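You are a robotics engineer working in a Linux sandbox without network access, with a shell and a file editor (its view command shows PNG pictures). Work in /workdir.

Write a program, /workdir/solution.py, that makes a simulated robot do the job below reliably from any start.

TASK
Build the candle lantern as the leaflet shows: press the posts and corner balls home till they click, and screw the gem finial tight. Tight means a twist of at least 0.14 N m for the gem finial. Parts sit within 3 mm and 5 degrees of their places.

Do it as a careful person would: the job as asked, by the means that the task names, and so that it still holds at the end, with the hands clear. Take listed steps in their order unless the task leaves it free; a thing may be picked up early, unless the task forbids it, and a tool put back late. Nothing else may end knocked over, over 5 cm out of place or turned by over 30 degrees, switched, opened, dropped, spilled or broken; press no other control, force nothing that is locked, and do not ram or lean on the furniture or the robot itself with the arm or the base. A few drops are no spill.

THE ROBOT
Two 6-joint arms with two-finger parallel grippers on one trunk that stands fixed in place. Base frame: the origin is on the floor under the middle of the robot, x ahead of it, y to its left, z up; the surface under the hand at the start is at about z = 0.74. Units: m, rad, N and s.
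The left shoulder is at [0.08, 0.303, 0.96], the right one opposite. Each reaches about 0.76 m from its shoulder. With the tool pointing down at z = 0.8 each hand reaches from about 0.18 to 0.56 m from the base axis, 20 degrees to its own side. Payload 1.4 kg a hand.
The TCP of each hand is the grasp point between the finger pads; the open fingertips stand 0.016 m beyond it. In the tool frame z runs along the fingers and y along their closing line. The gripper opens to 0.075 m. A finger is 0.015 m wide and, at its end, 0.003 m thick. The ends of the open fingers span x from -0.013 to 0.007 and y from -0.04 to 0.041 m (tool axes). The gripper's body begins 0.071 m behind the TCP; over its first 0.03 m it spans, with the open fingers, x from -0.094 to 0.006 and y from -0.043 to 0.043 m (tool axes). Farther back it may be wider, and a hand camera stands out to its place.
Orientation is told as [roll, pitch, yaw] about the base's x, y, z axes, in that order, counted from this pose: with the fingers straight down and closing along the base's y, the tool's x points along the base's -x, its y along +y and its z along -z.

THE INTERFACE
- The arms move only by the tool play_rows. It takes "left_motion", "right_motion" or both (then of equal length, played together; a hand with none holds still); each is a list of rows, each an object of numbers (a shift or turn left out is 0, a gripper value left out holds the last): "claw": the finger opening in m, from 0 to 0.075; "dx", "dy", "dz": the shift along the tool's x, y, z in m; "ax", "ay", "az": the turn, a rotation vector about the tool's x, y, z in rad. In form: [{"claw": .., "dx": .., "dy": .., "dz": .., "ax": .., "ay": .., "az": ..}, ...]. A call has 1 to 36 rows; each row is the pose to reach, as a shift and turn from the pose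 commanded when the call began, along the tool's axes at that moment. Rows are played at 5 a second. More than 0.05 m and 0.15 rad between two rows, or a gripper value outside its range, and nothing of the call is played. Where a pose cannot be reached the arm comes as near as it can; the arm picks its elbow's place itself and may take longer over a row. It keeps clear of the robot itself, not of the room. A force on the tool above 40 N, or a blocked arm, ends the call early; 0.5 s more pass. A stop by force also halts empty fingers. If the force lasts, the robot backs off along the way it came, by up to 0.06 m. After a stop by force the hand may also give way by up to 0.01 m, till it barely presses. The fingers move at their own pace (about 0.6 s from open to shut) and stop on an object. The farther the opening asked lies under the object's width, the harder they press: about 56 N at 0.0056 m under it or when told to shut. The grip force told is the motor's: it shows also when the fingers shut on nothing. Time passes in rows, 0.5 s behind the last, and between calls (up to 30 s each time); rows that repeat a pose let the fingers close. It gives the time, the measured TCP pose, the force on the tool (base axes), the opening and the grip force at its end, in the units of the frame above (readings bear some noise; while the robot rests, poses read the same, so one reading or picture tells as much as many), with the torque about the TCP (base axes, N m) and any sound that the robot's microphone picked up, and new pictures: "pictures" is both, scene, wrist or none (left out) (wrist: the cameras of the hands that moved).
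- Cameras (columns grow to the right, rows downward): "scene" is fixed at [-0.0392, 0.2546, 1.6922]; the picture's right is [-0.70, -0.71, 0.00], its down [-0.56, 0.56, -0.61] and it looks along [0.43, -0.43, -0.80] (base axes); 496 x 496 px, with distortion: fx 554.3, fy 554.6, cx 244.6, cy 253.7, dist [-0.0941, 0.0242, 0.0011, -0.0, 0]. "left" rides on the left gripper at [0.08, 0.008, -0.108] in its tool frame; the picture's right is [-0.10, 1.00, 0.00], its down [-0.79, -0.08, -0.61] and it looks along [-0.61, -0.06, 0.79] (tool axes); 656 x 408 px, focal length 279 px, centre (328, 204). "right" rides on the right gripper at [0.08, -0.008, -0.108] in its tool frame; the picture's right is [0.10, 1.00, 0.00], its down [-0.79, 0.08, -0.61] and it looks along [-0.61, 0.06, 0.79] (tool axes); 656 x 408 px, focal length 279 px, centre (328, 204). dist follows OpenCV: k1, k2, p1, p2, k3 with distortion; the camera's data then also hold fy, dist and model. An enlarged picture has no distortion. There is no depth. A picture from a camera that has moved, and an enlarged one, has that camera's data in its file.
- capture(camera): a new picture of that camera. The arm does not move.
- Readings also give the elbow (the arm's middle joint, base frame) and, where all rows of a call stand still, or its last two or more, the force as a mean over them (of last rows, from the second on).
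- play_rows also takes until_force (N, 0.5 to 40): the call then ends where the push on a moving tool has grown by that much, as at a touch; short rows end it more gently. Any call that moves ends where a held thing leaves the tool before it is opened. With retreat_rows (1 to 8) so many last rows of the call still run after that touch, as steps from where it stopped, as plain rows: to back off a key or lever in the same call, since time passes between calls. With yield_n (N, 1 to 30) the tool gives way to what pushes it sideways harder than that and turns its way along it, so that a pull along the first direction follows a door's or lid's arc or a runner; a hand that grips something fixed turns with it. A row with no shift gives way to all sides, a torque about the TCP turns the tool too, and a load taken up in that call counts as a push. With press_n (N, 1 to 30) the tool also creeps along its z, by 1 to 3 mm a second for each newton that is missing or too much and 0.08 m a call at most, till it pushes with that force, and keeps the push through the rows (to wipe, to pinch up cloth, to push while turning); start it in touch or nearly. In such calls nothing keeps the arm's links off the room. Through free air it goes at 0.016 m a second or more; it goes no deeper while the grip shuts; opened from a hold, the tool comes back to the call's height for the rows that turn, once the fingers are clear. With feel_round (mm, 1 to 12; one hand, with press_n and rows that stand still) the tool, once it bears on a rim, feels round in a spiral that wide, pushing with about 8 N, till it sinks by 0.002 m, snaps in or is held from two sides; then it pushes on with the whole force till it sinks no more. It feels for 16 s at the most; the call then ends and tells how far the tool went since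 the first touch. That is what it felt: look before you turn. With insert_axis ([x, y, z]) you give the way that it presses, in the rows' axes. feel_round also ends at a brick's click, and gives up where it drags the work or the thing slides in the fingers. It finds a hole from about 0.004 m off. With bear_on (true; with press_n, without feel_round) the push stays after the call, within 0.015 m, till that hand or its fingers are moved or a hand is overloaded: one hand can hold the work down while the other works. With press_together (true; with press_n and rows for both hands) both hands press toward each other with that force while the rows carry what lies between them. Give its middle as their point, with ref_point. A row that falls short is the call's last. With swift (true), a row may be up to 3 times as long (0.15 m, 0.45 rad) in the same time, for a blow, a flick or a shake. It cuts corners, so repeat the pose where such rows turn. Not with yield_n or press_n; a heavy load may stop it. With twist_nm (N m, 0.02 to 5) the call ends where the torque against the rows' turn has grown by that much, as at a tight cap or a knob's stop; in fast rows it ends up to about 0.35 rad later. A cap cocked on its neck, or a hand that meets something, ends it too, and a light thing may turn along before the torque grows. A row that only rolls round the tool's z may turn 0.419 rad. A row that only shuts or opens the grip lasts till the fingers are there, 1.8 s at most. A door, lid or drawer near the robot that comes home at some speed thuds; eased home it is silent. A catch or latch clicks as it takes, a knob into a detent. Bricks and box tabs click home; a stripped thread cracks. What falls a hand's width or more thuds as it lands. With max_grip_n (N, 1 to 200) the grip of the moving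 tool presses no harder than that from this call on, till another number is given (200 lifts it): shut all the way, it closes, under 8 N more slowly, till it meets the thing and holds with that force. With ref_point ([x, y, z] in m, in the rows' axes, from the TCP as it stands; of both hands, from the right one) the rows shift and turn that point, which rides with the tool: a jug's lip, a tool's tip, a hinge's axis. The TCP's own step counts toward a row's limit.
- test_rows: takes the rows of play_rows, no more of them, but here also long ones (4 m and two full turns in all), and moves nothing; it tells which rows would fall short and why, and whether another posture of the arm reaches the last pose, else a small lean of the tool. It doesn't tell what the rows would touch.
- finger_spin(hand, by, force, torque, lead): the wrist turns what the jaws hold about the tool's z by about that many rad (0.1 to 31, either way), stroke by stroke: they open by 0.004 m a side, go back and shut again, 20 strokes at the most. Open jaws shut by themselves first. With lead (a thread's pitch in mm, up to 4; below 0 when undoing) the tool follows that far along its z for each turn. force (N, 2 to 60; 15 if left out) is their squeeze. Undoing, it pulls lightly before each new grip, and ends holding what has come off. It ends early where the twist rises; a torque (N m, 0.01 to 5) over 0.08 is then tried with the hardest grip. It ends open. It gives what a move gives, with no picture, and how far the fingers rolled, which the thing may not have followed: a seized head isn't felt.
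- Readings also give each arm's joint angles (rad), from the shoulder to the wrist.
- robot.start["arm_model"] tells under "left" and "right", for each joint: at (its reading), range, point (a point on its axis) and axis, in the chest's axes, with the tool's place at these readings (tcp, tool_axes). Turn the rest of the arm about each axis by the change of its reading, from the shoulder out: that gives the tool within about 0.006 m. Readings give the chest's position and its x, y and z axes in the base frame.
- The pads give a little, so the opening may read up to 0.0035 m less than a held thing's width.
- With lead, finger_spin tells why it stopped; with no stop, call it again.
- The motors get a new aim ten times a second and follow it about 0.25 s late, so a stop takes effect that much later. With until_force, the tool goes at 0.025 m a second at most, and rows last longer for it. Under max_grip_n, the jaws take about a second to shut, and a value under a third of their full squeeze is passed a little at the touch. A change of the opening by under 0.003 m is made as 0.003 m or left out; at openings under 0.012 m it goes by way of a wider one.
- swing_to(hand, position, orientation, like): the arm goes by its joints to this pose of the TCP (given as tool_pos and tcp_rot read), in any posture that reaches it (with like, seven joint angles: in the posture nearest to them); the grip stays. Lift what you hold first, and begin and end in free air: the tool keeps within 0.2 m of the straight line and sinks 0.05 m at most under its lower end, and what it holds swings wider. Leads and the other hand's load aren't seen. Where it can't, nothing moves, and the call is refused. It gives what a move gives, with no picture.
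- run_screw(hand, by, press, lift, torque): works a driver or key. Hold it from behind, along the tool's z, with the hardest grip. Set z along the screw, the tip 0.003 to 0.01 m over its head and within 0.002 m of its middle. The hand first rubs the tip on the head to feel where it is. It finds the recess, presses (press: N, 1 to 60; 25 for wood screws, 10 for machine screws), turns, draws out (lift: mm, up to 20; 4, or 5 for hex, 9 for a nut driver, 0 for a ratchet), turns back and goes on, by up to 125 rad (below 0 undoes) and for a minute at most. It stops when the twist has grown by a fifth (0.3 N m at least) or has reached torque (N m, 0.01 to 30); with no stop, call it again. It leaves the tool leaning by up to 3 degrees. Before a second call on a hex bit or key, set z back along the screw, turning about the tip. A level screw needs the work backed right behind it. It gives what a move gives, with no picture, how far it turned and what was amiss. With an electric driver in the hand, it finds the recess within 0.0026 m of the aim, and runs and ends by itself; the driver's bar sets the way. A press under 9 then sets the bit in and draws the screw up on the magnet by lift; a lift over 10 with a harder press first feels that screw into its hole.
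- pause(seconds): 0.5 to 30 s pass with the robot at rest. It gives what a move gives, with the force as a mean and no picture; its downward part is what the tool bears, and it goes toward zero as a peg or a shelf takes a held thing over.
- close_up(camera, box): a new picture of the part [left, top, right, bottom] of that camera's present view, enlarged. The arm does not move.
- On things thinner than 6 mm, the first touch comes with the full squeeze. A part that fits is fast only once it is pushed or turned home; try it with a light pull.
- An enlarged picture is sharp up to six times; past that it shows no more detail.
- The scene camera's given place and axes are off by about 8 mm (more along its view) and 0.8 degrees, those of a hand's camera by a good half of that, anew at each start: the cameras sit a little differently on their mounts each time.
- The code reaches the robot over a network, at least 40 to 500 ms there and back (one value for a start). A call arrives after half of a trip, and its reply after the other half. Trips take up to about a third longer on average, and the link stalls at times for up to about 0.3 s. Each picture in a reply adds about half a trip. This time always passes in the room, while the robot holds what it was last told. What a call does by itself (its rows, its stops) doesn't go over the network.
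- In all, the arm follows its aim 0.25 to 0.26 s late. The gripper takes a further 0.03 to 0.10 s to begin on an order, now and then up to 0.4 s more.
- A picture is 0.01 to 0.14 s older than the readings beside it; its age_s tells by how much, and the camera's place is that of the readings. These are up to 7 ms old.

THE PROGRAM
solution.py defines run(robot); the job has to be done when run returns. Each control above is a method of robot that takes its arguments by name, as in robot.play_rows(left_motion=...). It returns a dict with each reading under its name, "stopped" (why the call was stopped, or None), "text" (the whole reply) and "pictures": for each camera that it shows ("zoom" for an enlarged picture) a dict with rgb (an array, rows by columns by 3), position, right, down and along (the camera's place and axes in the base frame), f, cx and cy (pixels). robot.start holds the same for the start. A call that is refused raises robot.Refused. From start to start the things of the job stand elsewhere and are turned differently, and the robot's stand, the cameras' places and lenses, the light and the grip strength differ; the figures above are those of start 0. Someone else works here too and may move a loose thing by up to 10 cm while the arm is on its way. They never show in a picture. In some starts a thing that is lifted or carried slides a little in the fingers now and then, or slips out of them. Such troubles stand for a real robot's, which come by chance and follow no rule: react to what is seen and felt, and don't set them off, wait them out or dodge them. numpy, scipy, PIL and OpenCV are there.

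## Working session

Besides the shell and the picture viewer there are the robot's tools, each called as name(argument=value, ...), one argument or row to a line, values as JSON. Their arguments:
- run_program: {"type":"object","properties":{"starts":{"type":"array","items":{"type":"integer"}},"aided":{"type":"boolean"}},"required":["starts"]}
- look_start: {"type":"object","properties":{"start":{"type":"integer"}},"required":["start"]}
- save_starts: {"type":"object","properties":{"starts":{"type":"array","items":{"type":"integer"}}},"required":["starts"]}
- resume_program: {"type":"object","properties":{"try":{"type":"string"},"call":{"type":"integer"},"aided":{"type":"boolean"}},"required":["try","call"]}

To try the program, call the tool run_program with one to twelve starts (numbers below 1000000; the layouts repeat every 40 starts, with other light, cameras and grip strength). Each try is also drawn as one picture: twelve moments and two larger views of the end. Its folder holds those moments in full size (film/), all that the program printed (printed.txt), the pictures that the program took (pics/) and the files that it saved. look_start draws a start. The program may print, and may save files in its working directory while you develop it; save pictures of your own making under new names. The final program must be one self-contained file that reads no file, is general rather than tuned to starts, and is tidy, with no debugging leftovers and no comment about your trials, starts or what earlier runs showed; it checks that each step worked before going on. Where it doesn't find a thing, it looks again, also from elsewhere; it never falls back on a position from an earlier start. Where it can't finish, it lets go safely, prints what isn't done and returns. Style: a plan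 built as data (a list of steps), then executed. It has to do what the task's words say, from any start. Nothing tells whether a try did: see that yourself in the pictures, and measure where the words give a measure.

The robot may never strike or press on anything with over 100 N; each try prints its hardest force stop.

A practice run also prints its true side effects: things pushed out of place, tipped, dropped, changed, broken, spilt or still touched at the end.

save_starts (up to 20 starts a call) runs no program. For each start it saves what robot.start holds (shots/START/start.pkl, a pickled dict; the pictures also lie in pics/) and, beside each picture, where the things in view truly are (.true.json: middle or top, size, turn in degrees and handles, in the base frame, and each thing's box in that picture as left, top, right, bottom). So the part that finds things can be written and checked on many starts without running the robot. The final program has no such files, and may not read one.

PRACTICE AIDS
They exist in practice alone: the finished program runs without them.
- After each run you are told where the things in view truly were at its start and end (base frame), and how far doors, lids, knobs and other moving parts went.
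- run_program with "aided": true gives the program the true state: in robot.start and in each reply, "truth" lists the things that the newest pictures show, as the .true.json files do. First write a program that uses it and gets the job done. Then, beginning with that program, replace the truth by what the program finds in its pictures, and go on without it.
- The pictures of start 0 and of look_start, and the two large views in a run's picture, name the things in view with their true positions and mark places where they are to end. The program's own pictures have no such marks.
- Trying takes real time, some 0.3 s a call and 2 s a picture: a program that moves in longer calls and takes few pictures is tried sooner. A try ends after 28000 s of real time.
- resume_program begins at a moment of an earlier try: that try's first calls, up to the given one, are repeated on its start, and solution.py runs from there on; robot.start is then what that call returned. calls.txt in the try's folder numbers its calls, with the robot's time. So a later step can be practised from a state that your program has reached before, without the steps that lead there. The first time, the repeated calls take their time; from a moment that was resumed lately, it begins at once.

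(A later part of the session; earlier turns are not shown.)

```bash
cd /workdir && cat src/g_arm.py src/h_room.py
```

```text
# ---------------------------------------------------------------------------
# An arm: its readings, its true pose as far as it is known, and its motions
# ---------------------------------------------------------------------------

ROW_KEYS = ("dx", "dy", "dz", "ax", "ay", "az")
WIDEST = 75 * MM
LINK_MASSES = (1.2, 0.8, 0.45, 0.4, 0.4)
WOBBLE = 0.0025
# Mean and deviation of the errors between readings and truth.
JOINT_ERRORS = np.vstack([
    [(0, WOBBLE)] * 6,                                                # what the terms below leave over
    [(0, 0.03)] * 6,                                                  # zero offsets
    [(0, 0), (0.004, 0.002), (0.004, 0.002), (0.014, 0.006), (0.014, 0.006), (0, 0)],  # give under weight
    [(0, 0), (0.002, 0.003), (0.002, 0.003), (0.002, 0.003), (0.002, 0.003), (0, 0)],  # play
    [(0, 0.005)] * 12])                                               # eccentricity
FRAME_ERRORS = np.vstack([
    [(0, 0.003)] * 3, [(0, 0.008), (-0.014, 0.008), (0, 0.008)],      # the arm's foot
    [(0, 0.002)] * 3, [(0, 0.001)] * 3])                              # link lengths, hand


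class Trouble(Exception):
    """A step did not go as planned."""


class Camera(Body):
    def __init__(self, arm):
        super().__init__(arm.belief, name=arm.name)
        first = arm.robot.start["pictures"][arm.name]
        self.lens, self.level = Lens(first), np.percentile(np.mean(first["rgb"], 2), 75)
        self.mount = inv(arm.read) @ self.lens.read_pose
        self.put(arm, self.mount, spread(4 * MM, 0.45 * DEG))

    def shoot(self, points=None, most=6.0):
        """A picture, enlarged around points of the room if any are given."""
        zoom, robot = 1, self.parent.robot
        if points is not None:
            pixels = self.lens.project(moved(inv(self.pose()), points))
            size = np.array([self.lens.width, self.lens.height])
            low, high = np.clip(pixels.min(0), 0, size), np.clip(pixels.max(0), 0, size)
            zoom = min(most, (size / (high - low + 16)).min())
        if zoom > 1.1:
            corner = np.clip((low + high - size / zoom) / 2, 0, size - size / zoom)
            data = robot.close_up(camera=self.name, box=np.r_[corner, corner + size / zoom].tolist())["pictures"]["zoom"]
        else:
            data = robot.capture(camera=self.name)["pictures"][self.name]
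        picture = Picture(data, self.level)
        self.parent.sense(picture.read_pose @ inv(self.mount))
        return picture


class Arm:
    def __init__(self, robot, belief, name):
        self.robot, self.belief, self.name = robot, belief, name
        self.chain = Chain(robot.start["arm_model"][name], np.array(robot.start["chest position"]))
        errors = np.vstack([JOINT_ERRORS, FRAME_ERRORS])
        self.errors, self.slot = errors[:, 0], belief.add(self, np.diag(errors[:, 1] ** 2))
        self.read = read_pose(robot.start, name)
        self.q, self.known = self.chain.solve(self.read)[0], None
        self.camera = Camera(self)
        self.held, self.sounds = None, ""
        self.hear(robot.start)

    @property
    def shape(self):
        return hand_shape(max(0, round(self.opening / MM * 10)))

    def truly(self, q):
        """The true tool pose at joint readings q, and its Jacobian by the errors."""
        points, axes, T = self.chain.frames(q)
        centres = np.vstack([(points[1:4] + points[2:5]) / 2, points[4] + np.outer([0.03, 0.09], T[:3, 2])])
        moments = np.cross(centres[None] - points[:, None], -9.81 * UP) * np.array(LINK_MASSES)[:, None]
        load = (np.triu(np.einsum("jki,ji->jk", moments, axes), -1)).sum(1)
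        terms = np.hstack([np.diag(t) for t in (np.ones(6), np.ones(6), load, np.tanh(load / 0.1), np.sin(q), np.cos(q))])
        points, axes, T = self.chain.frames(q + terms @ self.errors[:len(JOINT_ERRORS)])
        shifts = np.hstack([unit(points[2:5] - points[1:4]).T, T[:3, :3]])
        frame = np.hstack([carry(pose(self.chain.base), T), np.vstack([shifts, 0 * shifts])])
        joints = np.vstack([np.cross(axes, T[:3, 3] - points).T, axes.T])
        return nudged(T, frame @ self.errors[len(JOINT_ERRORS):]), np.hstack([joints @ terms, frame])

    def pose(self):
        self.known = self.known or self.truly(self.q)
        return self.known[0]

    def jacobian(self):
        self.pose()
        J = self.belief.jacobian()
        J[:, self.slot] = self.known[1]
        return J

    def absorb(self, step):
        self.errors, self.known = self.errors + step, None

    def joints_for(self, T):
        """The joint readings at which the tool truly is at T, and their room to the limits."""
        read = T
        for _ in range(3):
            q = self.chain.solve(read)[0]
            read = nudged(self.chain.tool(q), gap(T, self.truly(q)[0]))
        return self.chain.solve(read)

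    def posture(self):
        """The joint angles that a flawless arm would have with its tool where this one's truly is."""
        return self.chain.solve(self.pose())[0]

    def spheres(self, claw=None):
        """Spheres in the tool frame that cover the hand and its load."""
        spheres = hand_spheres(round((self.opening if claw is None else claw) / MM))
        load = moved(self.held.T, skin(self.held.kind)) if self.held else np.zeros((0, 3))
        return np.vstack([spheres, np.c_[load, np.zeros(len(load))]])

    def obstacle(self):
        """The hand's shape, with its load, and its pose, and spheres along the arm."""
        joints = self.chain.frames(self.posture())[0]
        limbs = np.vstack([np.linspace(a, b, 7) for a, b in zip(joints[1:4], joints[2:5])])
        hull = Shape().add(hand_hull(round(self.opening / MM)), np.eye(4))
        return hull.add(self.held.shape, self.held.T) if self.held else hull, self.pose(), limbs

    def sense(self, read):
        q = self.chain.solve(read)[0]
        way = np.linalg.norm(q - self.q)
        keep = math.exp(-way / 0.35 - 0.08 * min(1, way / 0.01))
        wobble = slice(self.slot.start, self.slot.start + 6)
        self.belief.restate(wobble, keep * np.eye(len(self.belief.cov))[wobble], np.eye(6) * (1 - keep ** 2) * WOBBLE ** 2)
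        self.errors[:6] *= keep
        self.read, self.q, self.known = read, q, None

    def hear(self, reply):
        self.sense(read_pose(reply, self.name))
        self.opening, self.reply = reply[self.name + "_opening"], reply
        self.force = np.array(reply[self.name + "_force"])
        self.sounds += str(reply.get("sound") or "")
        return reply

    def rows(self, reads, claw=None):
        rows = []
        for read in reads:
            step = inv(self.read) @ read
            rows.append(dict(zip(ROW_KEYS, np.r_[step[:3, 3], turn_of(step[:3, :3])].tolist())))
            if claw is not None:
                rows[-1]["claw"] = float(np.clip(claw, 0, WIDEST))
        return rows

    def play(self, reads, claw=None, **options):
        """Plays poses, given as they would be read, until a call is stopped."""
        for first in range(0, len(reads), 36):
            motion = {self.name + "_motion": self.rows(reads[first:first + 36], claw)}
            if self.hear(self.robot.play_rows(**motion, **options))["stopped"]:
                break
        return self.reply["stopped"]

    def reaches(self, poses):
        """Whether the robot agrees to take the tool to these poses, as far as its own body goes."""
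        reads = self.chain.tool(np.array([self.joints_for(T)[0] for T in poses]))
        self.verdict = self.robot.test_rows(**{self.name + "_motion": self.rows(reads)})
        return "every row is in reach" in self.verdict["text"]

    def swing(self, corners, claw=None, pace=1.0):
        """Goes through joint postures, easing in and out."""
        corners = np.vstack([self.q, corners])
        fine = np.vstack([np.linspace(a, b, 40) for a, b in zip(corners, corners[1:])])
        reads = self.chain.tool(fine)
        shifts = np.linalg.norm(np.diff(reads[:, :3, 3], axis=0), axis=1) / 0.036
        turns = Rotation.from_matrix(reads[1:, :3, :3] @ reads[:-1, :3, :3].transpose(0, 2, 1)).magnitude() / 0.125
        way = np.r_[0, np.cumsum(np.maximum(shifts, turns) / pace)]
        speeds = np.r_[0.5, np.ones(max(0, math.ceil(way[-1] - 1.25))), 0.5, 0.25]
        marks = np.cumsum(speeds) / speeds.sum() * way[-1]
        return self.play(self.chain.tool(np.array([np.interp(marks, way, joint) for joint in fine.T]).T), claw)

    def glide(self, T, stride=12 * MM, claw=None, **options):
        """Takes the tool straight to where it truly is at T."""
        start, step = self.pose(), gap(T, self.pose())
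        count = math.ceil(max(np.linalg.norm(step[:3]) / stride, np.linalg.norm(step[3:]) / 0.1, 0.1))
        joints = [self.joints_for(nudged(start, step * (k + 1) / count))[0] for k in range(count)]
        return self.play(self.chain.tool(np.array(joints)), claw, **options)

    def grip(self, claw):
        return self.play([self.read] * 2, claw)


# ---------------------------------------------------------------------------
# Clearance and paths
# ---------------------------------------------------------------------------

CELL = 2.5 * MM
GRID_CORNER, GRID_SIZE = np.array([-0.15, -0.95]), np.array([420, 760])
MARGINS = np.array([0, 1, 2, 4, 6, 8, 12, 18, 24])
STAND = Shape().solid(box_corners((-80, 152), (-442, 442), (740, 862)))
NEVER = 1e6


@functools.lru_cache(maxsize=None)
def hand_spheres(opening):
    """Spheres (x, y, z, radius) in the tool frame that cover the hand at an opening in whole mm."""
    spheres = []
    for z in (16, 11, 5, -2, -11, -20, -28, -35, -48):
        back, inner, outer = (np.interp(-z, -FINGER[:, 0], FINGER[:, k]) for k in (1, 2, 3))
        for x in np.linspace(back, FINGER_FRONT, min(7, 2 + int((FINGER_FRONT - back) / 10))):
            faces = (inner, outer) if x in (back, FINGER_FRONT) else (outer,)
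            spheres += [(x, side * (opening / 2 + y), z, 0) for side in (1, -1) for y in faces]
    half = max(46, opening / 2 + 24) - 14
    spheres += [(x, y, -68, 18) for x in np.linspace(-82, -8, 4) for y in np.linspace(-half, half, 4)]
    spheres += [(-52, 0, -100, 40), (-44, 0, -135, 34), (-44, 0, -170, 36), (-44, 0, -200, 36)]
    spheres += [(0, 0, -130, 10), (25, 0, -125, 10), (50, 0, -120, 10), (84, 0, -112, 24)]
    return np.array(spheres) * MM


@functools.lru_cache(maxsize=None)
def skin(kind):
    """Points on a part's outside."""
    corners = kind.corners[ConvexHull(kind.corners).vertices]
    points = np.array([a + (b - a) * k / 6 for a, b in itertools.combinations(corners, 2) for k in range(1, 6)])
    points = points[np.abs(kind.shape.distance(points)) < MM]
    return np.vstack([corners, points[np.unique(np.round(points / (16 * MM)), axis=0, return_index=True)[1]]])


class Room:
    """Height maps of the given (shape, pose) pairs on the table, widened by each of the margins."""

    def __init__(self, things, other=None):
        self.other = other
        heights = np.full(GRID_SIZE, TABLE, np.float32)
        for shape, T in things + [(STAND, np.eye(4))]:
            for planes, corners in zip(shape.solids, shape.corners):
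                self.paint(heights, planes @ inv(T), moved(T, corners))
        maps = [heights]
        for grow in np.diff(MARGINS):
            maps.append(cv2.dilate(maps[-1], cv2.getStructuringElement(cv2.MORPH_ELLIPSE, (2 * grow + 1,) * 2)))
        self.maps = np.stack(maps, -1).reshape(-1, len(maps))

    @staticmethod
    def paint(heights, planes, corners):
        low, high = (np.clip((bound[:2] - GRID_CORNER) / CELL + pad, 0, GRID_SIZE).astype(int)
                     for bound, pad in ((corners.min(0), -1), (corners.max(0), 3)))
        cells = np.stack(np.mgrid[low[0]:high[0], low[1]:high[1]], -1) * CELL + GRID_CORNER
        rise = np.where(np.abs(planes[:, 2]) < 1e-4, 1e-4, planes[:, 2])
        bounds = -(cells @ planes[:, :2].T + planes[:, 3] - 0.4 * CELL * np.linalg.norm(planes[:, :2], axis=1)) / rise
        top = np.where(rise > 0, bounds, corners[:, 2].max()).min(-1)
        bottom = np.where(rise < 0, bounds, corners[:, 2].min()).max(-1)
        patch = heights[low[0]:high[0], low[1]:high[1]]
        patch[:] = np.maximum(patch, np.where(top >= bottom, top, 0))

    def heights(self, points):
        cells = np.clip(np.rint((points[..., :2] - GRID_CORNER) / CELL), 0, GRID_SIZE - 1).astype(np.int32)
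        return self.maps[cells[..., 0] * GRID_SIZE[1] + cells[..., 1]]

    def clearance(self, chain, q, spheres):
        """The least distance of the arm, with these spheres in its tool frame, to anything, at each posture."""
        joints, _, T = chain.frames(q)
        limbs = joints[:, 3:4] + (joints[:, 2:3] - joints[:, 3:4]) * np.array([0, 0.2, 0.4, 0.6])[:, None]
        points = np.concatenate([spheres[:, :3] @ T[:, :3, :3].transpose(0, 2, 1) + T[:, None, :3, 3], limbs], 1)
        radii = np.r_[spheres[:, 3], [38 * MM] * 4]
        free = np.minimum(points[..., 2:].astype(np.float32) - self.heights(points), (MARGINS + 0.4) * CELL).max(-1)
        if self.other:
            shape, place, limbs = self.other
            near = np.linalg.norm(T[:, :3, 3] - place[:3, 3], axis=1) < 0.55
            there = points[near].reshape(-1, 3)
            apart = np.minimum(shape.distance(moved(inv(place), there)),
                               np.linalg.norm(there[:, None] - limbs, axis=-1).min(1) - 42 * MM)
            free[near] = np.minimum(free[near], apart.reshape(-1, len(radii)))
        return (free - radii).min(1)

    def costs(self, chain, tools, spheres, lifts=(), least=0.3 * MM):
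        """How awkward each tool pose is, if it must also be reached when shifted by each of the lifts."""
        shape, tools = tools.shape[:-2], tools.reshape(-1, 4, 4)
        q, room = chain.solve(tools)
        for lift in lifts:
            room = np.minimum(room, chain.solve(lift(tools))[1])
        costs = np.full(len(tools), NEVER)
        reached = np.flatnonzero((room > 0.07) & (tools[:, 2, 3] - 0.12 * tools[:, 2, 2] > TABLE + 0.05))
        for batch in np.array_split(reached, 1 + len(reached) // 500):
            if len(batch):
                free = self.clearance(chain, q[batch], spheres)
                costs[batch] = np.where(free > least, 4 * MM / (np.abs(free) + MM) + 0.012 / room[batch] ** 2
                                        + 0.1 * q[batch, 4] ** 2, NEVER)
        return costs.reshape(shape)

    def passes(self, chain, a, b, spheres, ends):
        """Whether the joint motion from a to b keeps clear; ends are (tool position, clearance) allowed near them."""
        count = 3 + int(np.abs(b - a).max() / 0.025)
        q = np.linspace(a, b, count)
        at = chain.tool(q)[:, :3, 3]
        wanted = np.min([free + 0.2 * np.linalg.norm(at - end, axis=1) - 1.5 * MM for end, free in ends], axis=0)
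        return (self.clearance(chain, q, spheres) >= np.minimum(wanted, 19 * MM)).all()

    def path(self, chain, start, goal, spheres, rng):
        """Postures that lead from start to goal, found on a small road map whose edges are checked on demand."""
        nodes = np.array([start, goal])
        tools = chain.tool(nodes)
        ends = list(zip(tools[:, :3, 3], self.clearance(chain, nodes, spheres)))
        if self.passes(chain, start, goal, spheres, ends):
            return [goal]
        for T, q in zip(tools, nodes):
            inward = unit((chain.base - T[:3, 3]) * [1, 1, 0])
            above = [raised(T, h) for h in (0.02, 0.04, 0.07, 0.1, 0.14, 0.18, 0.23)]
            above += [nudged(T, np.r_[UP * rng.uniform(0.02, 0.3) + inward * rng.uniform(-0.05, 0.15) + rng.normal(0, 0.02, 3),
                                      np.cross(UP, inward) * rng.uniform(0, 0.5)]) for _ in range(20)]
            postures, room = chain.solve(np.array(above))
            nodes = np.vstack([nodes, postures[room > 0.03], [[q[0], 0.1, 1.3, 1.1, 0, 0], [q[0], 0.1, 1.4, 1.3, 0, q[5]]]])
        nodes = np.vstack([nodes[:2], nodes[2:][self.clearance(chain, nodes[2:], spheres) > 0]])
        at = chain.tool(nodes)[:, :3, 3]
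        lengths = (np.linalg.norm(at[:, None] - at, axis=-1) + 0.15 * np.linalg.norm(nodes[:, None] - nodes, axis=-1) + 0.04)
        checked = {}
        while True:
            distance, before = dijkstra(lengths, indices=0, return_predecessors=True)
            if distance[1] > NEVER / 2:
                return None
            route = [1]
            while route[0]:
                route.insert(0, before[route[0]])
            for a, b in zip(route, route[1:]):
                if (a, b) not in checked:
                    checked[a, b] = self.passes(chain, nodes[a], nodes[b], spheres, ends)
                if not checked[a, b]:
                    lengths[a, b] = NEVER
                    break
            else:
                return list(nodes[route[1:]])
```

```bash
cd /workdir && cat src/i_station.py src/j_grasps.py
```

```text
# ---------------------------------------------------------------------------
# The work station: getting about, looking and searching
# ---------------------------------------------------------------------------

KIT = {"plinth": PLINTH, "rack": FULL_RACK, "tray": TRAY, "frame": FRAME, "roof": ROOF, "cup": CUP, "candle": CANDLE,
       "finial": FINIAL, **{f"ball {n}": BALL for n in (1, 2, 3, 4)}, **{f"post {n}": POST for n in (1, 2, 3, 4)},
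       "mirror": MIRROR, **{f"pane {n}": PANE for n in (1, 2, 3)}}
LEAFLET = Shape().solid([(x, y, z) for y in (-900, 900) for x, z in ((155, 0), (293, 260), (400, 0), (400, 260))])
UNSEEN = Shape().solid(box_corners((160, 700), (-900, 900), (740, 880))).add(LEAFLET, pose((0.33, 0, TABLE)))
TABLE_SPOTS = np.array(list(itertools.product(np.arange(0.13, 0.66, 0.02), np.arange(-0.8, 0.7, 0.02), (TABLE + 0.015,))))
ON_TABLE = spread(np.array([2.5, 2.5, 0.1]) * MM, np.array([0.05, 0.05, 2.5]) * DEG)
IN_SEAT = spread(0.4 * MM, 1.2 * DEG)
SURE = {FULL_RACK: 0.38, RACK: 0.38, TRAY: 0.38, BALL: 0.45, PLINTH: 0.52}


class Station:
    def __init__(self, robot):
        self.robot, self.belief, self.rng = robot, Belief(), np.random.default_rng(0)
        self.arms = [Arm(robot, self.belief, name) for name in ("right", "left")]
        self.bodies = {name: Body(self.belief, kind, name) for name, kind in KIT.items()}
        self.plinth, self.rack, self.stocked = self.bodies["plinth"], self.bodies["rack"], False

    def other(self, arm):
        return self.arms[arm is self.arms[0]]

    def located(self):
        return [body for body in self.bodies.values() if body.root().parent]

    def missing(self):
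        return [body for body in self.bodies.values() if not body.parent]

    # Getting about

    def room(self, arm=None, without=(), extra=()):
        """What stands on the table; for a given arm also the other arm."""
        things = [(body.shape, body.pose()) for body in self.located()
                  if body not in without and body.root().parent is self.belief]
        things.append((LEAFLET, pose(self.rack.T[:3, 3])) if self.rack.parent else (UNSEEN, np.eye(4)))
        room = Room(things + list(extra))
        if arm:
            room.other = self.other(arm).obstacle()
        return room

    def travel(self, arm, T, claw=None, room=None):
        """Takes the tool to T along a free path."""
        room = room or self.room(arm)
        path = room.path(arm.chain, arm.posture(), arm.chain.solve(T)[0], arm.spheres(claw), self.rng)
        if path is None:
            raise Trouble(f"the {arm.name} arm finds no free way")
        stopped = arm.swing([arm.joints_for(arm.chain.tool(q))[0] for q in path], claw)
        if stopped or np.linalg.norm(gap(T, arm.pose())[:3]) > 15 * MM:
            raise Trouble(f"the {arm.name} arm did not arrive ({stopped})")

    def park(self, arm):
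        side = np.sign(arm.chain.base[1])
        T = tool_pose((0.23, 0.54 * side, 1.0), 0.9 * side)
        if np.linalg.norm(gap(T, arm.pose())[:3]) > 0.05:
            self.travel(arm, T)

    # Looking

    def screens(self, camera, body, T=None):
        """All that may stand between a camera and a body."""
        eye = camera.pose()[:3, 3]
        middle, radius = (body.pose()[:3, 3], 0.05) if body in self.arms else (
            moved(body.pose() if T is None else T, body.kind.middle), body.kind.radius)
        screens = [(arm.shape, arm.pose(), (0.8 if arm.camera is camera else 2) * MM)
                   for arm in self.arms if arm is not body and np.linalg.norm(arm.pose()[:3, 3] - eye) < 0.45]
        for thing in self.located():
            centre = moved(thing.pose(), thing.kind.middle)
            nearest = eye + (middle - eye) * np.clip((centre - eye) @ (middle - eye) / np.sum((middle - eye) ** 2), 0, 1)
            if thing is not body and np.linalg.norm(centre - nearest) < radius + thing.kind.radius and thing.kind is not TRAY:
                screens.append((thing.shape, thing.pose(), -MM if thing is getattr(body, "parent", None) else 0.6 * MM))
        return screens

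    def learn(self, camera, body, fit):
        """Takes a fit into the belief; a body that is not where it was thought to be has shifted."""
        if getattr(body, "kind", None) is BALL and fit.T[:3, 2] @ body.pose()[:3, 2] < 0.97:
            body.T = pose(body.T[:3, 3], (inv(body.parent.pose()) @ fit.T)[:3, :3])
            body.loosen(spread(0, 10 * DEG))
        sight = fit.T[:3, 3] - camera.pose()[:3, 3]
        bias = spread(0.1 * MM, 0.15 * DEG) + block_diag(0.004 ** 2 * np.outer(sight, sight), np.zeros((3, 3)))
        soften = np.linalg.inv(np.eye(6) + fit.info @ bias)
        info, pull = soften @ fit.info, soften @ (fit.info @ gap(fit.T, body.pose()) + fit.pull)
        for looser in (1, 4, 25, 0):
            H, cov = self.belief.relation(body, camera)
            weighed = np.linalg.solve(np.eye(6) + info @ cov, pull)
            fit.surprise = weighed @ cov @ weighed
            if fit.surprise < 22 or not looser or body in self.arms:
                break
            for shifted in {body, body.root()}:
                shifted.loosen(looser * shifted.play)
        self.belief.update(H, info, pull)

    def measure(self, camera, picture, body):
        """Fits a body to the picture near where it is expected. None if it is out of sight, else whether it is there."""
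        cov, screens = 3 * self.belief.relation(body, camera)[1] + spread(0.5 * MM, 0.5 * DEG), self.screens(camera, body)
        play = np.zeros((6, 6))
        for link in {body, body.root()} if body not in self.arms else ():
            outer = carry(link.pose(), body.pose()) @ both(link.parent.pose())
            play += outer @ link.play @ outer.T
        sure = SURE.get(getattr(body, "kind", None), 0.56)
        fit = fit_part(picture, camera.pose(), body, body.pose(), cov + play, screens)
        if fit.support < sure + 0.1 and fit.seen > 0.12:
            farther = fit_part(picture, camera.pose(), body, body.pose(), cov + 12 * play, screens)
            fit = farther if farther.support > max(sure, fit.support + 0.08) else fit
        self.fit = fit
        if fit.seen < 0.12:
            return None
        if fit.support > sure - 0.12:
            self.learn(camera, body, fit)
        return fit.support > sure - 0.12

    def look(self, arm, *groups):
        """One close picture for each group of bodies; tells for each body what measure does."""
        seen = {}
        for group in groups:
            points = [moved(body.pose(), np.vstack(body.shape.corners[:2] + body.shape.corners[4:6] if body in self.arms
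                                                   else body.shape.corners)) for body in group]
            picture = arm.camera.shoot(np.vstack(points), 4.5)
            for body in group:
                seen[body] = self.measure(arm.camera, picture, body)
        return seen

    # Searching

    def vacant(self, spots):
        """Whether a thing that is still missing could lie at each spot."""
        free = np.all((spots[:, :2] > TABLE_SPOTS[0, :2]) & (spots[:, :2] < TABLE_SPOTS[-1, :2]), axis=1)
        for body in self.located():
            if body.parent is self.belief and body.kind not in (RACK, TRAY):
                free &= np.linalg.norm(spots - moved(body.T, body.kind.middle), axis=1) > 0.6 * body.kind.radius
        return free & (LEAFLET.distance(spots - self.rack.T[:3, 3]) > 0 if self.rack.parent else True)

    def examine(self, camera, wide, body, guess):
        """The best fit of a missing body to a close picture of a place, over all the ways that it can lie."""
        kind, middle = body.kind, moved(guess, body.kind.middle)
        picture, guesses = wide, [guess]
        if kind.radius < 0.12:
            picture = camera.shoot(middle + 1.2 * kind.radius * np.vstack([np.eye(3), -np.eye(3)]))
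            near = sightings(picture, camera.pose(), kind, kind.rests,
                             lambda spots: np.linalg.norm(spots - middle, axis=1) < 8 * MM + 0.25 * kind.radius)
            guesses = [T for _, T in near[:2 * len(kind.rests)]] or guesses
        J = camera.jacobian()[3:5]
        askew, sight = math.sqrt(np.trace(J @ self.belief.cov @ J.T)), middle - camera.pose()[:3, 3]
        lean = math.hypot(askew, (0.5 if kind in FLAT else 9) * DEG)
        cov = spread(2 * MM + 0.02 * kind.radius, (lean, lean, 6 * DEG))
        cov[:3, :3] += np.outer(sight, sight) * (0.02 ** 2 + askew ** 2)
        screens = self.screens(camera, body, guess)
        fits = [(fit_part(picture, camera.pose(), body, T, cov, screens, 2), T) for T in guesses]
        fit, T = max(fits, key=lambda entry: entry[0].evidence)
        self.picture, self.fit = picture, fit
        fit.colour = picture.share(kind.tint, picture.project(moved(inv(camera.pose()) @ fit.T, kind.core)))
        return fit, T

    def identify(self, camera, wide, bodies, rests):
        """Looks in a picture for missing bodies of one kind."""
        kind = bodies[0].kind
        for score, guess in sightings(wide, camera.pose(), kind, kind.rests[:rests], self.vacant)[:len(bodies) + 3]:
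            middle = moved(guess, kind.middle)[None]
            hidden = any(shape.hides(moved(inv(T), camera.pose()[:3, 3]), moved(inv(T), middle), 2 * MM)[0]
                         for shape, T, _ in self.screens(camera, bodies[0], guess)) and kind.radius < 0.12
            if score < 0.3 or hidden or not self.vacant(middle)[0]:
                continue
            fit, T = self.examine(camera, wide, bodies[0], guess)
            if fit.support > SURE.get(kind, 0.6) and fit.seen > (0.4 if kind.radius > 0.12 else 0.6) and fit.colour > 0.65:
                body, flat = bodies.pop(0), kind in FLAT
                lean = (0.05 if flat else 8) * DEG
                body.put(self.belief, T, spread((0.05, 0.05, (0.1 if flat else 5) * MM), (lean, lean, 15 * DEG)),
                         ON_TABLE if flat else spread(2.5 * MM, 3 * DEG))
                self.learn(camera, body, fit)
                if kind is FULL_RACK:
                    body.kind = RACK
                    for post, hole in zip([post for post in self.missing() if post.kind is POST], POST_HOLES):
                        post.put(body, hole, IN_SEAT)
                if not bodies:
                    return

    def stock_rack(self, camera, picture):
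        """The rack's slots hold the panes; the golden one is the mirror."""
        view = inv(camera.pose()) @ self.rack.T
        gold = np.array([picture.share(GOLD, picture.project(moved(view @ slot, PANE.core))) for slot in PANE_SLOTS])
        self.stocked = np.sort(gold)[-1] > np.sort(gold)[-2] + 0.4
        panes = [body for body in self.bodies.values() if body.kind in (MIRROR, PANE)]
        for pane, slot in zip(panes, np.argsort(-gold)) if self.stocked else ():
            pane.put(self.rack, PANE_SLOTS[slot], spread(np.array([0.5, 2, 0.3]) * MM, np.array([0.2, 2.5, 0.6]) * DEG))

    def settle(self, body):
        """A loose thing rests on the table or on a mat."""
        T = body.pose()
        corners = moved(T, body.kind.corners)
        ground = Room([(mat.shape, mat.T) for mat in self.located() if mat.kind in (RACK, TRAY)]).heights(corners)[:, 0]
        above = corners[:, 2] - ground
        if body.parent is self.belief and np.ptp(ground) < MM and abs(above.min()) < 7 * MM:
            H = body.jacobian()[2:3] + np.cross(corners[above.argmin()] - T[:3, 3], UP) @ body.jacobian()[3:]
            info = np.array([[(1.2 * MM) ** -2]])
            self.belief.update(H, info, info[0] * -above.min())

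    def viewpoints(self, arm):
        """Tool poses high over the table, and how well each shows each spot of it."""
        side, draw = np.sign(arm.chain.base[1]), self.rng.uniform
        tools = np.array([tool_pose(arm.chain.base * [1, 1, 0] + turn(UP * swing) @ (draw(0.2, 0.42), 0, draw(0.97, 1.05)),
                                    swing + draw(-1.8, 1.8), draw(-0.45, 0.2))
                          for swing in side * draw(-1.2, 1.0, 900)])
        tools = tools[self.room().costs(arm.chain, tools, arm.spheres(), least=18 * MM) < 2][:200]
        spots = np.array([moved(inv(T @ arm.camera.T), TABLE_SPOTS) for T in tools])
        beside_hand = spots[..., 1] < np.maximum(-0.16 * spots[..., 2], 1.1 * np.abs(spots[..., 0]) - 0.3 * spots[..., 2])
        nearness = np.clip(2.6 - 4.5 * np.linalg.norm(spots, axis=-1), 0, 1)
        return [(arm, T) for T in tools], arm.camera.lens.shows(spots, 30) * beside_hand * nearness

    def search(self, wanted, near=None):
        """Looks from one place after another till the wanted bodies are found."""
        views, shown = zip(*(self.viewpoints(arm) for arm in self.arms if not arm.held))
        views, shown = sum(views, []), np.vstack(shown)
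        eyes = np.array([(T @ arm.camera.T)[:3, 3] for arm, T in views])
        chances = 0.1 + np.exp(-np.sum((TABLE_SPOTS - (0.4, -0.12, TABLE)) ** 2 / np.array([0.2, 0.5, 1]) ** 2, axis=1))
        if near is not None:
            chances += 30 * np.exp(-np.sum((TABLE_SPOTS - near)[:, :2] ** 2, axis=1) / 0.13 ** 2)
        for attempt in range(16):
            if all(body.parent for body in wanted):
                return
            best = (shown @ (chances * self.vacant(TABLE_SPOTS))).argmax()
            arm, T = views[best]
            chances *= 1 - 0.75 * shown[best]
            shown[np.linalg.norm(eyes - eyes[best], axis=1) < 0.07] *= 0.4
            if not arm.reaches([T]):
                continue
            self.park(self.other(arm))
            self.travel(arm, T, None if arm.opening < 20 * MM else 14 * MM)
            wide = arm.camera.shoot()
            for body in self.located():
                if body.kind in FLAT:
                    self.measure(arm.camera, wide, body)
            for kind in dict.fromkeys(body.kind for body in self.missing()):
                bodies = [body for body in self.missing() if body.kind is kind]
                if kind is MIRROR and self.rack.parent and not self.stocked:
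                    self.stock_rack(arm.camera, wide)
                elif bodies and (self.rack.parent or kind in (PLINTH, FULL_RACK)) and (self.stocked or kind is not PANE):
                    self.identify(arm.camera, wide, bodies, 1 if kind is FINIAL else None)
        if not all(body.parent for body in wanted):
            raise Trouble("cannot find the " + ", ".join(body.name for body in wanted if not body.parent))


# ---------------------------------------------------------------------------
# Choosing grasps
# ---------------------------------------------------------------------------

GAPE = 13 * MM          # the fingers open this much wider than a part to take it
SLACK = 7 * MM          # and this much to let it go
HAND_OVER = 7.0


def backed(distance):
    return lambda T: T @ pose((0, 0, -distance))


def lifted(height):
    return lambda T: raised(T, height)


def steepness(tools):
    return (np.arccos(np.clip(-tools[..., 2, 2], -1, 1)) / 0.65) ** 2


def spheres_at(opening):
    return hand_spheres(round(min(opening, WIDEST) / MM))


@functools.lru_cache(maxsize=None)
def awkwardness(kind):
    """The cost of each grasp by itself: only the fingers' pads may touch the part."""
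    opening = round((kind.width + SLACK) / MM)
    spheres = hand_spheres(opening)
    free = [min((kind.shape.distance(moved(grasp, spheres[:, :3])) - spheres[:, 3]).min(),
                hand_hull(opening).distance(moved(inv(grasp), skin(kind))).min()) for grasp in kind.grasps]
    return np.where(np.array(free) > 0.3 * MM, kind.awkward, NEVER)


def crowding(kind, grasp, others):
    """The cost of a second hand at each of the other grasps while one holds the part."""
    opening = round(kind.width / MM)
    spheres, between = hand_spheres(opening).astype(np.float32), inv(grasp) @ others
    apart = np.flatnonzero(between[:, 2, 2] < 0.4)
    free = np.full(len(others), -1.0)
    free[apart] = np.min([
        (hand_hull(opening).distance((spheres[:, :3] @ T[:, :3, :3].transpose(0, 2, 1) + T[:, None, :3, 3]).reshape(-1, 3))
         .reshape(-1, len(spheres)) - spheres[:, 3]).min(1) for T in (between[apart], np.linalg.inv(between[apart]))], axis=0)
    return np.where(free > 0.5 * MM, 4 * MM / (np.abs(free) + MM), NEVER)


@functools.lru_cache(maxsize=None)
def pair_costs(kind):
    """For each two grasps, the cost of passing the part from the first to the second."""
    usable = np.flatnonzero(awkwardness(kind) < NEVER)
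    turns = kind.turns[::max(1, len(kind.turns) // 4)]
    costs = np.full((len(kind.grasps),) * 2, NEVER)
    for first in usable:
        seconds = usable[usable >= first]
        costs[first, seconds] = costs[seconds, first] = crowding(
            kind, kind.grasps[first], (turns[:, None] @ kind.grasps[seconds]).reshape(-1, 4, 4)).reshape(len(turns), -1).min(0)
    return costs + awkwardness(kind) + HAND_OVER


def pick_costs(room, arm, part, gape):
    """By turn and grasp."""
    kind = part.kind
    tools = part.pose() @ kind.turns[:, None] @ kind.grasps
    lifts = [backed(0.035), lifted(0.035)]
    return room.costs(arm.chain, tools, spheres_at(kind.width + gape), lifts) + steepness(tools) + awkwardness(kind)


def place_costs(room, arm, kind, seat, grasps):
    """By turn and grasp."""
    tools = seat @ kind.turns[:, None] @ grasps
    lifts = [lifted(kind.entry + 12 * MM), backed(0.02)]
    return room.costs(arm.chain, tools, spheres_at(kind.width + SLACK), lifts) + steepness(tools) * (8 if kind is FINIAL else 1)


def meetings(room, giver, taker, options, costs, rng):
    """(cost, pose of the held part, option) for places in the air where the taker can come to the options."""
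    part, count = giver.held, 8000
    places = np.tile(np.eye(4), (count, 1, 1))
    places[:, :3, :3] = Rotation.random(count, rng).as_matrix()
    places[:, :3, 3] = rng.uniform((0.24, -0.14, 0.93), (0.44, 0.14, 1.1), (count, 3))
    tools = places @ pose(-part.kind.pad)
    keep = (giver.chain.solve(tools)[1] > 0.15) & (tools[:, 2, 2] < 0.3)
    places, best = tools[keep] @ part.T, np.argsort(costs)[:40]
    best = best[costs[best] < NEVER]
    reached = np.minimum(*(taker.chain.solve(way(places[:, None] @ options[best]))[1] for way in (backed(0), backed(0.045))))
    rough = np.where(reached > 0.12, costs[best] + 0.012 / np.maximum(reached, 0.1) ** 2 + 4 * places[:, 2:3, 3], NEVER)
    where, which = np.unravel_index(np.argsort(rough, axis=None)[:min(400, (rough < NEVER).sum())], rough.shape)
    total = (costs[best[which]] + room.costs(giver.chain, places[where] @ inv(part.T), giver.spheres(), least=15 * MM)
             + room.costs(taker.chain, places[where] @ options[best[which]], spheres_at(part.kind.width + GAPE),
                          [backed(0.045)], 15 * MM))
    return [(total[k], places[where[k]], options[best[which[k]]]) for k in np.argsort(total)[:8] if total[k] < NEVER]
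```

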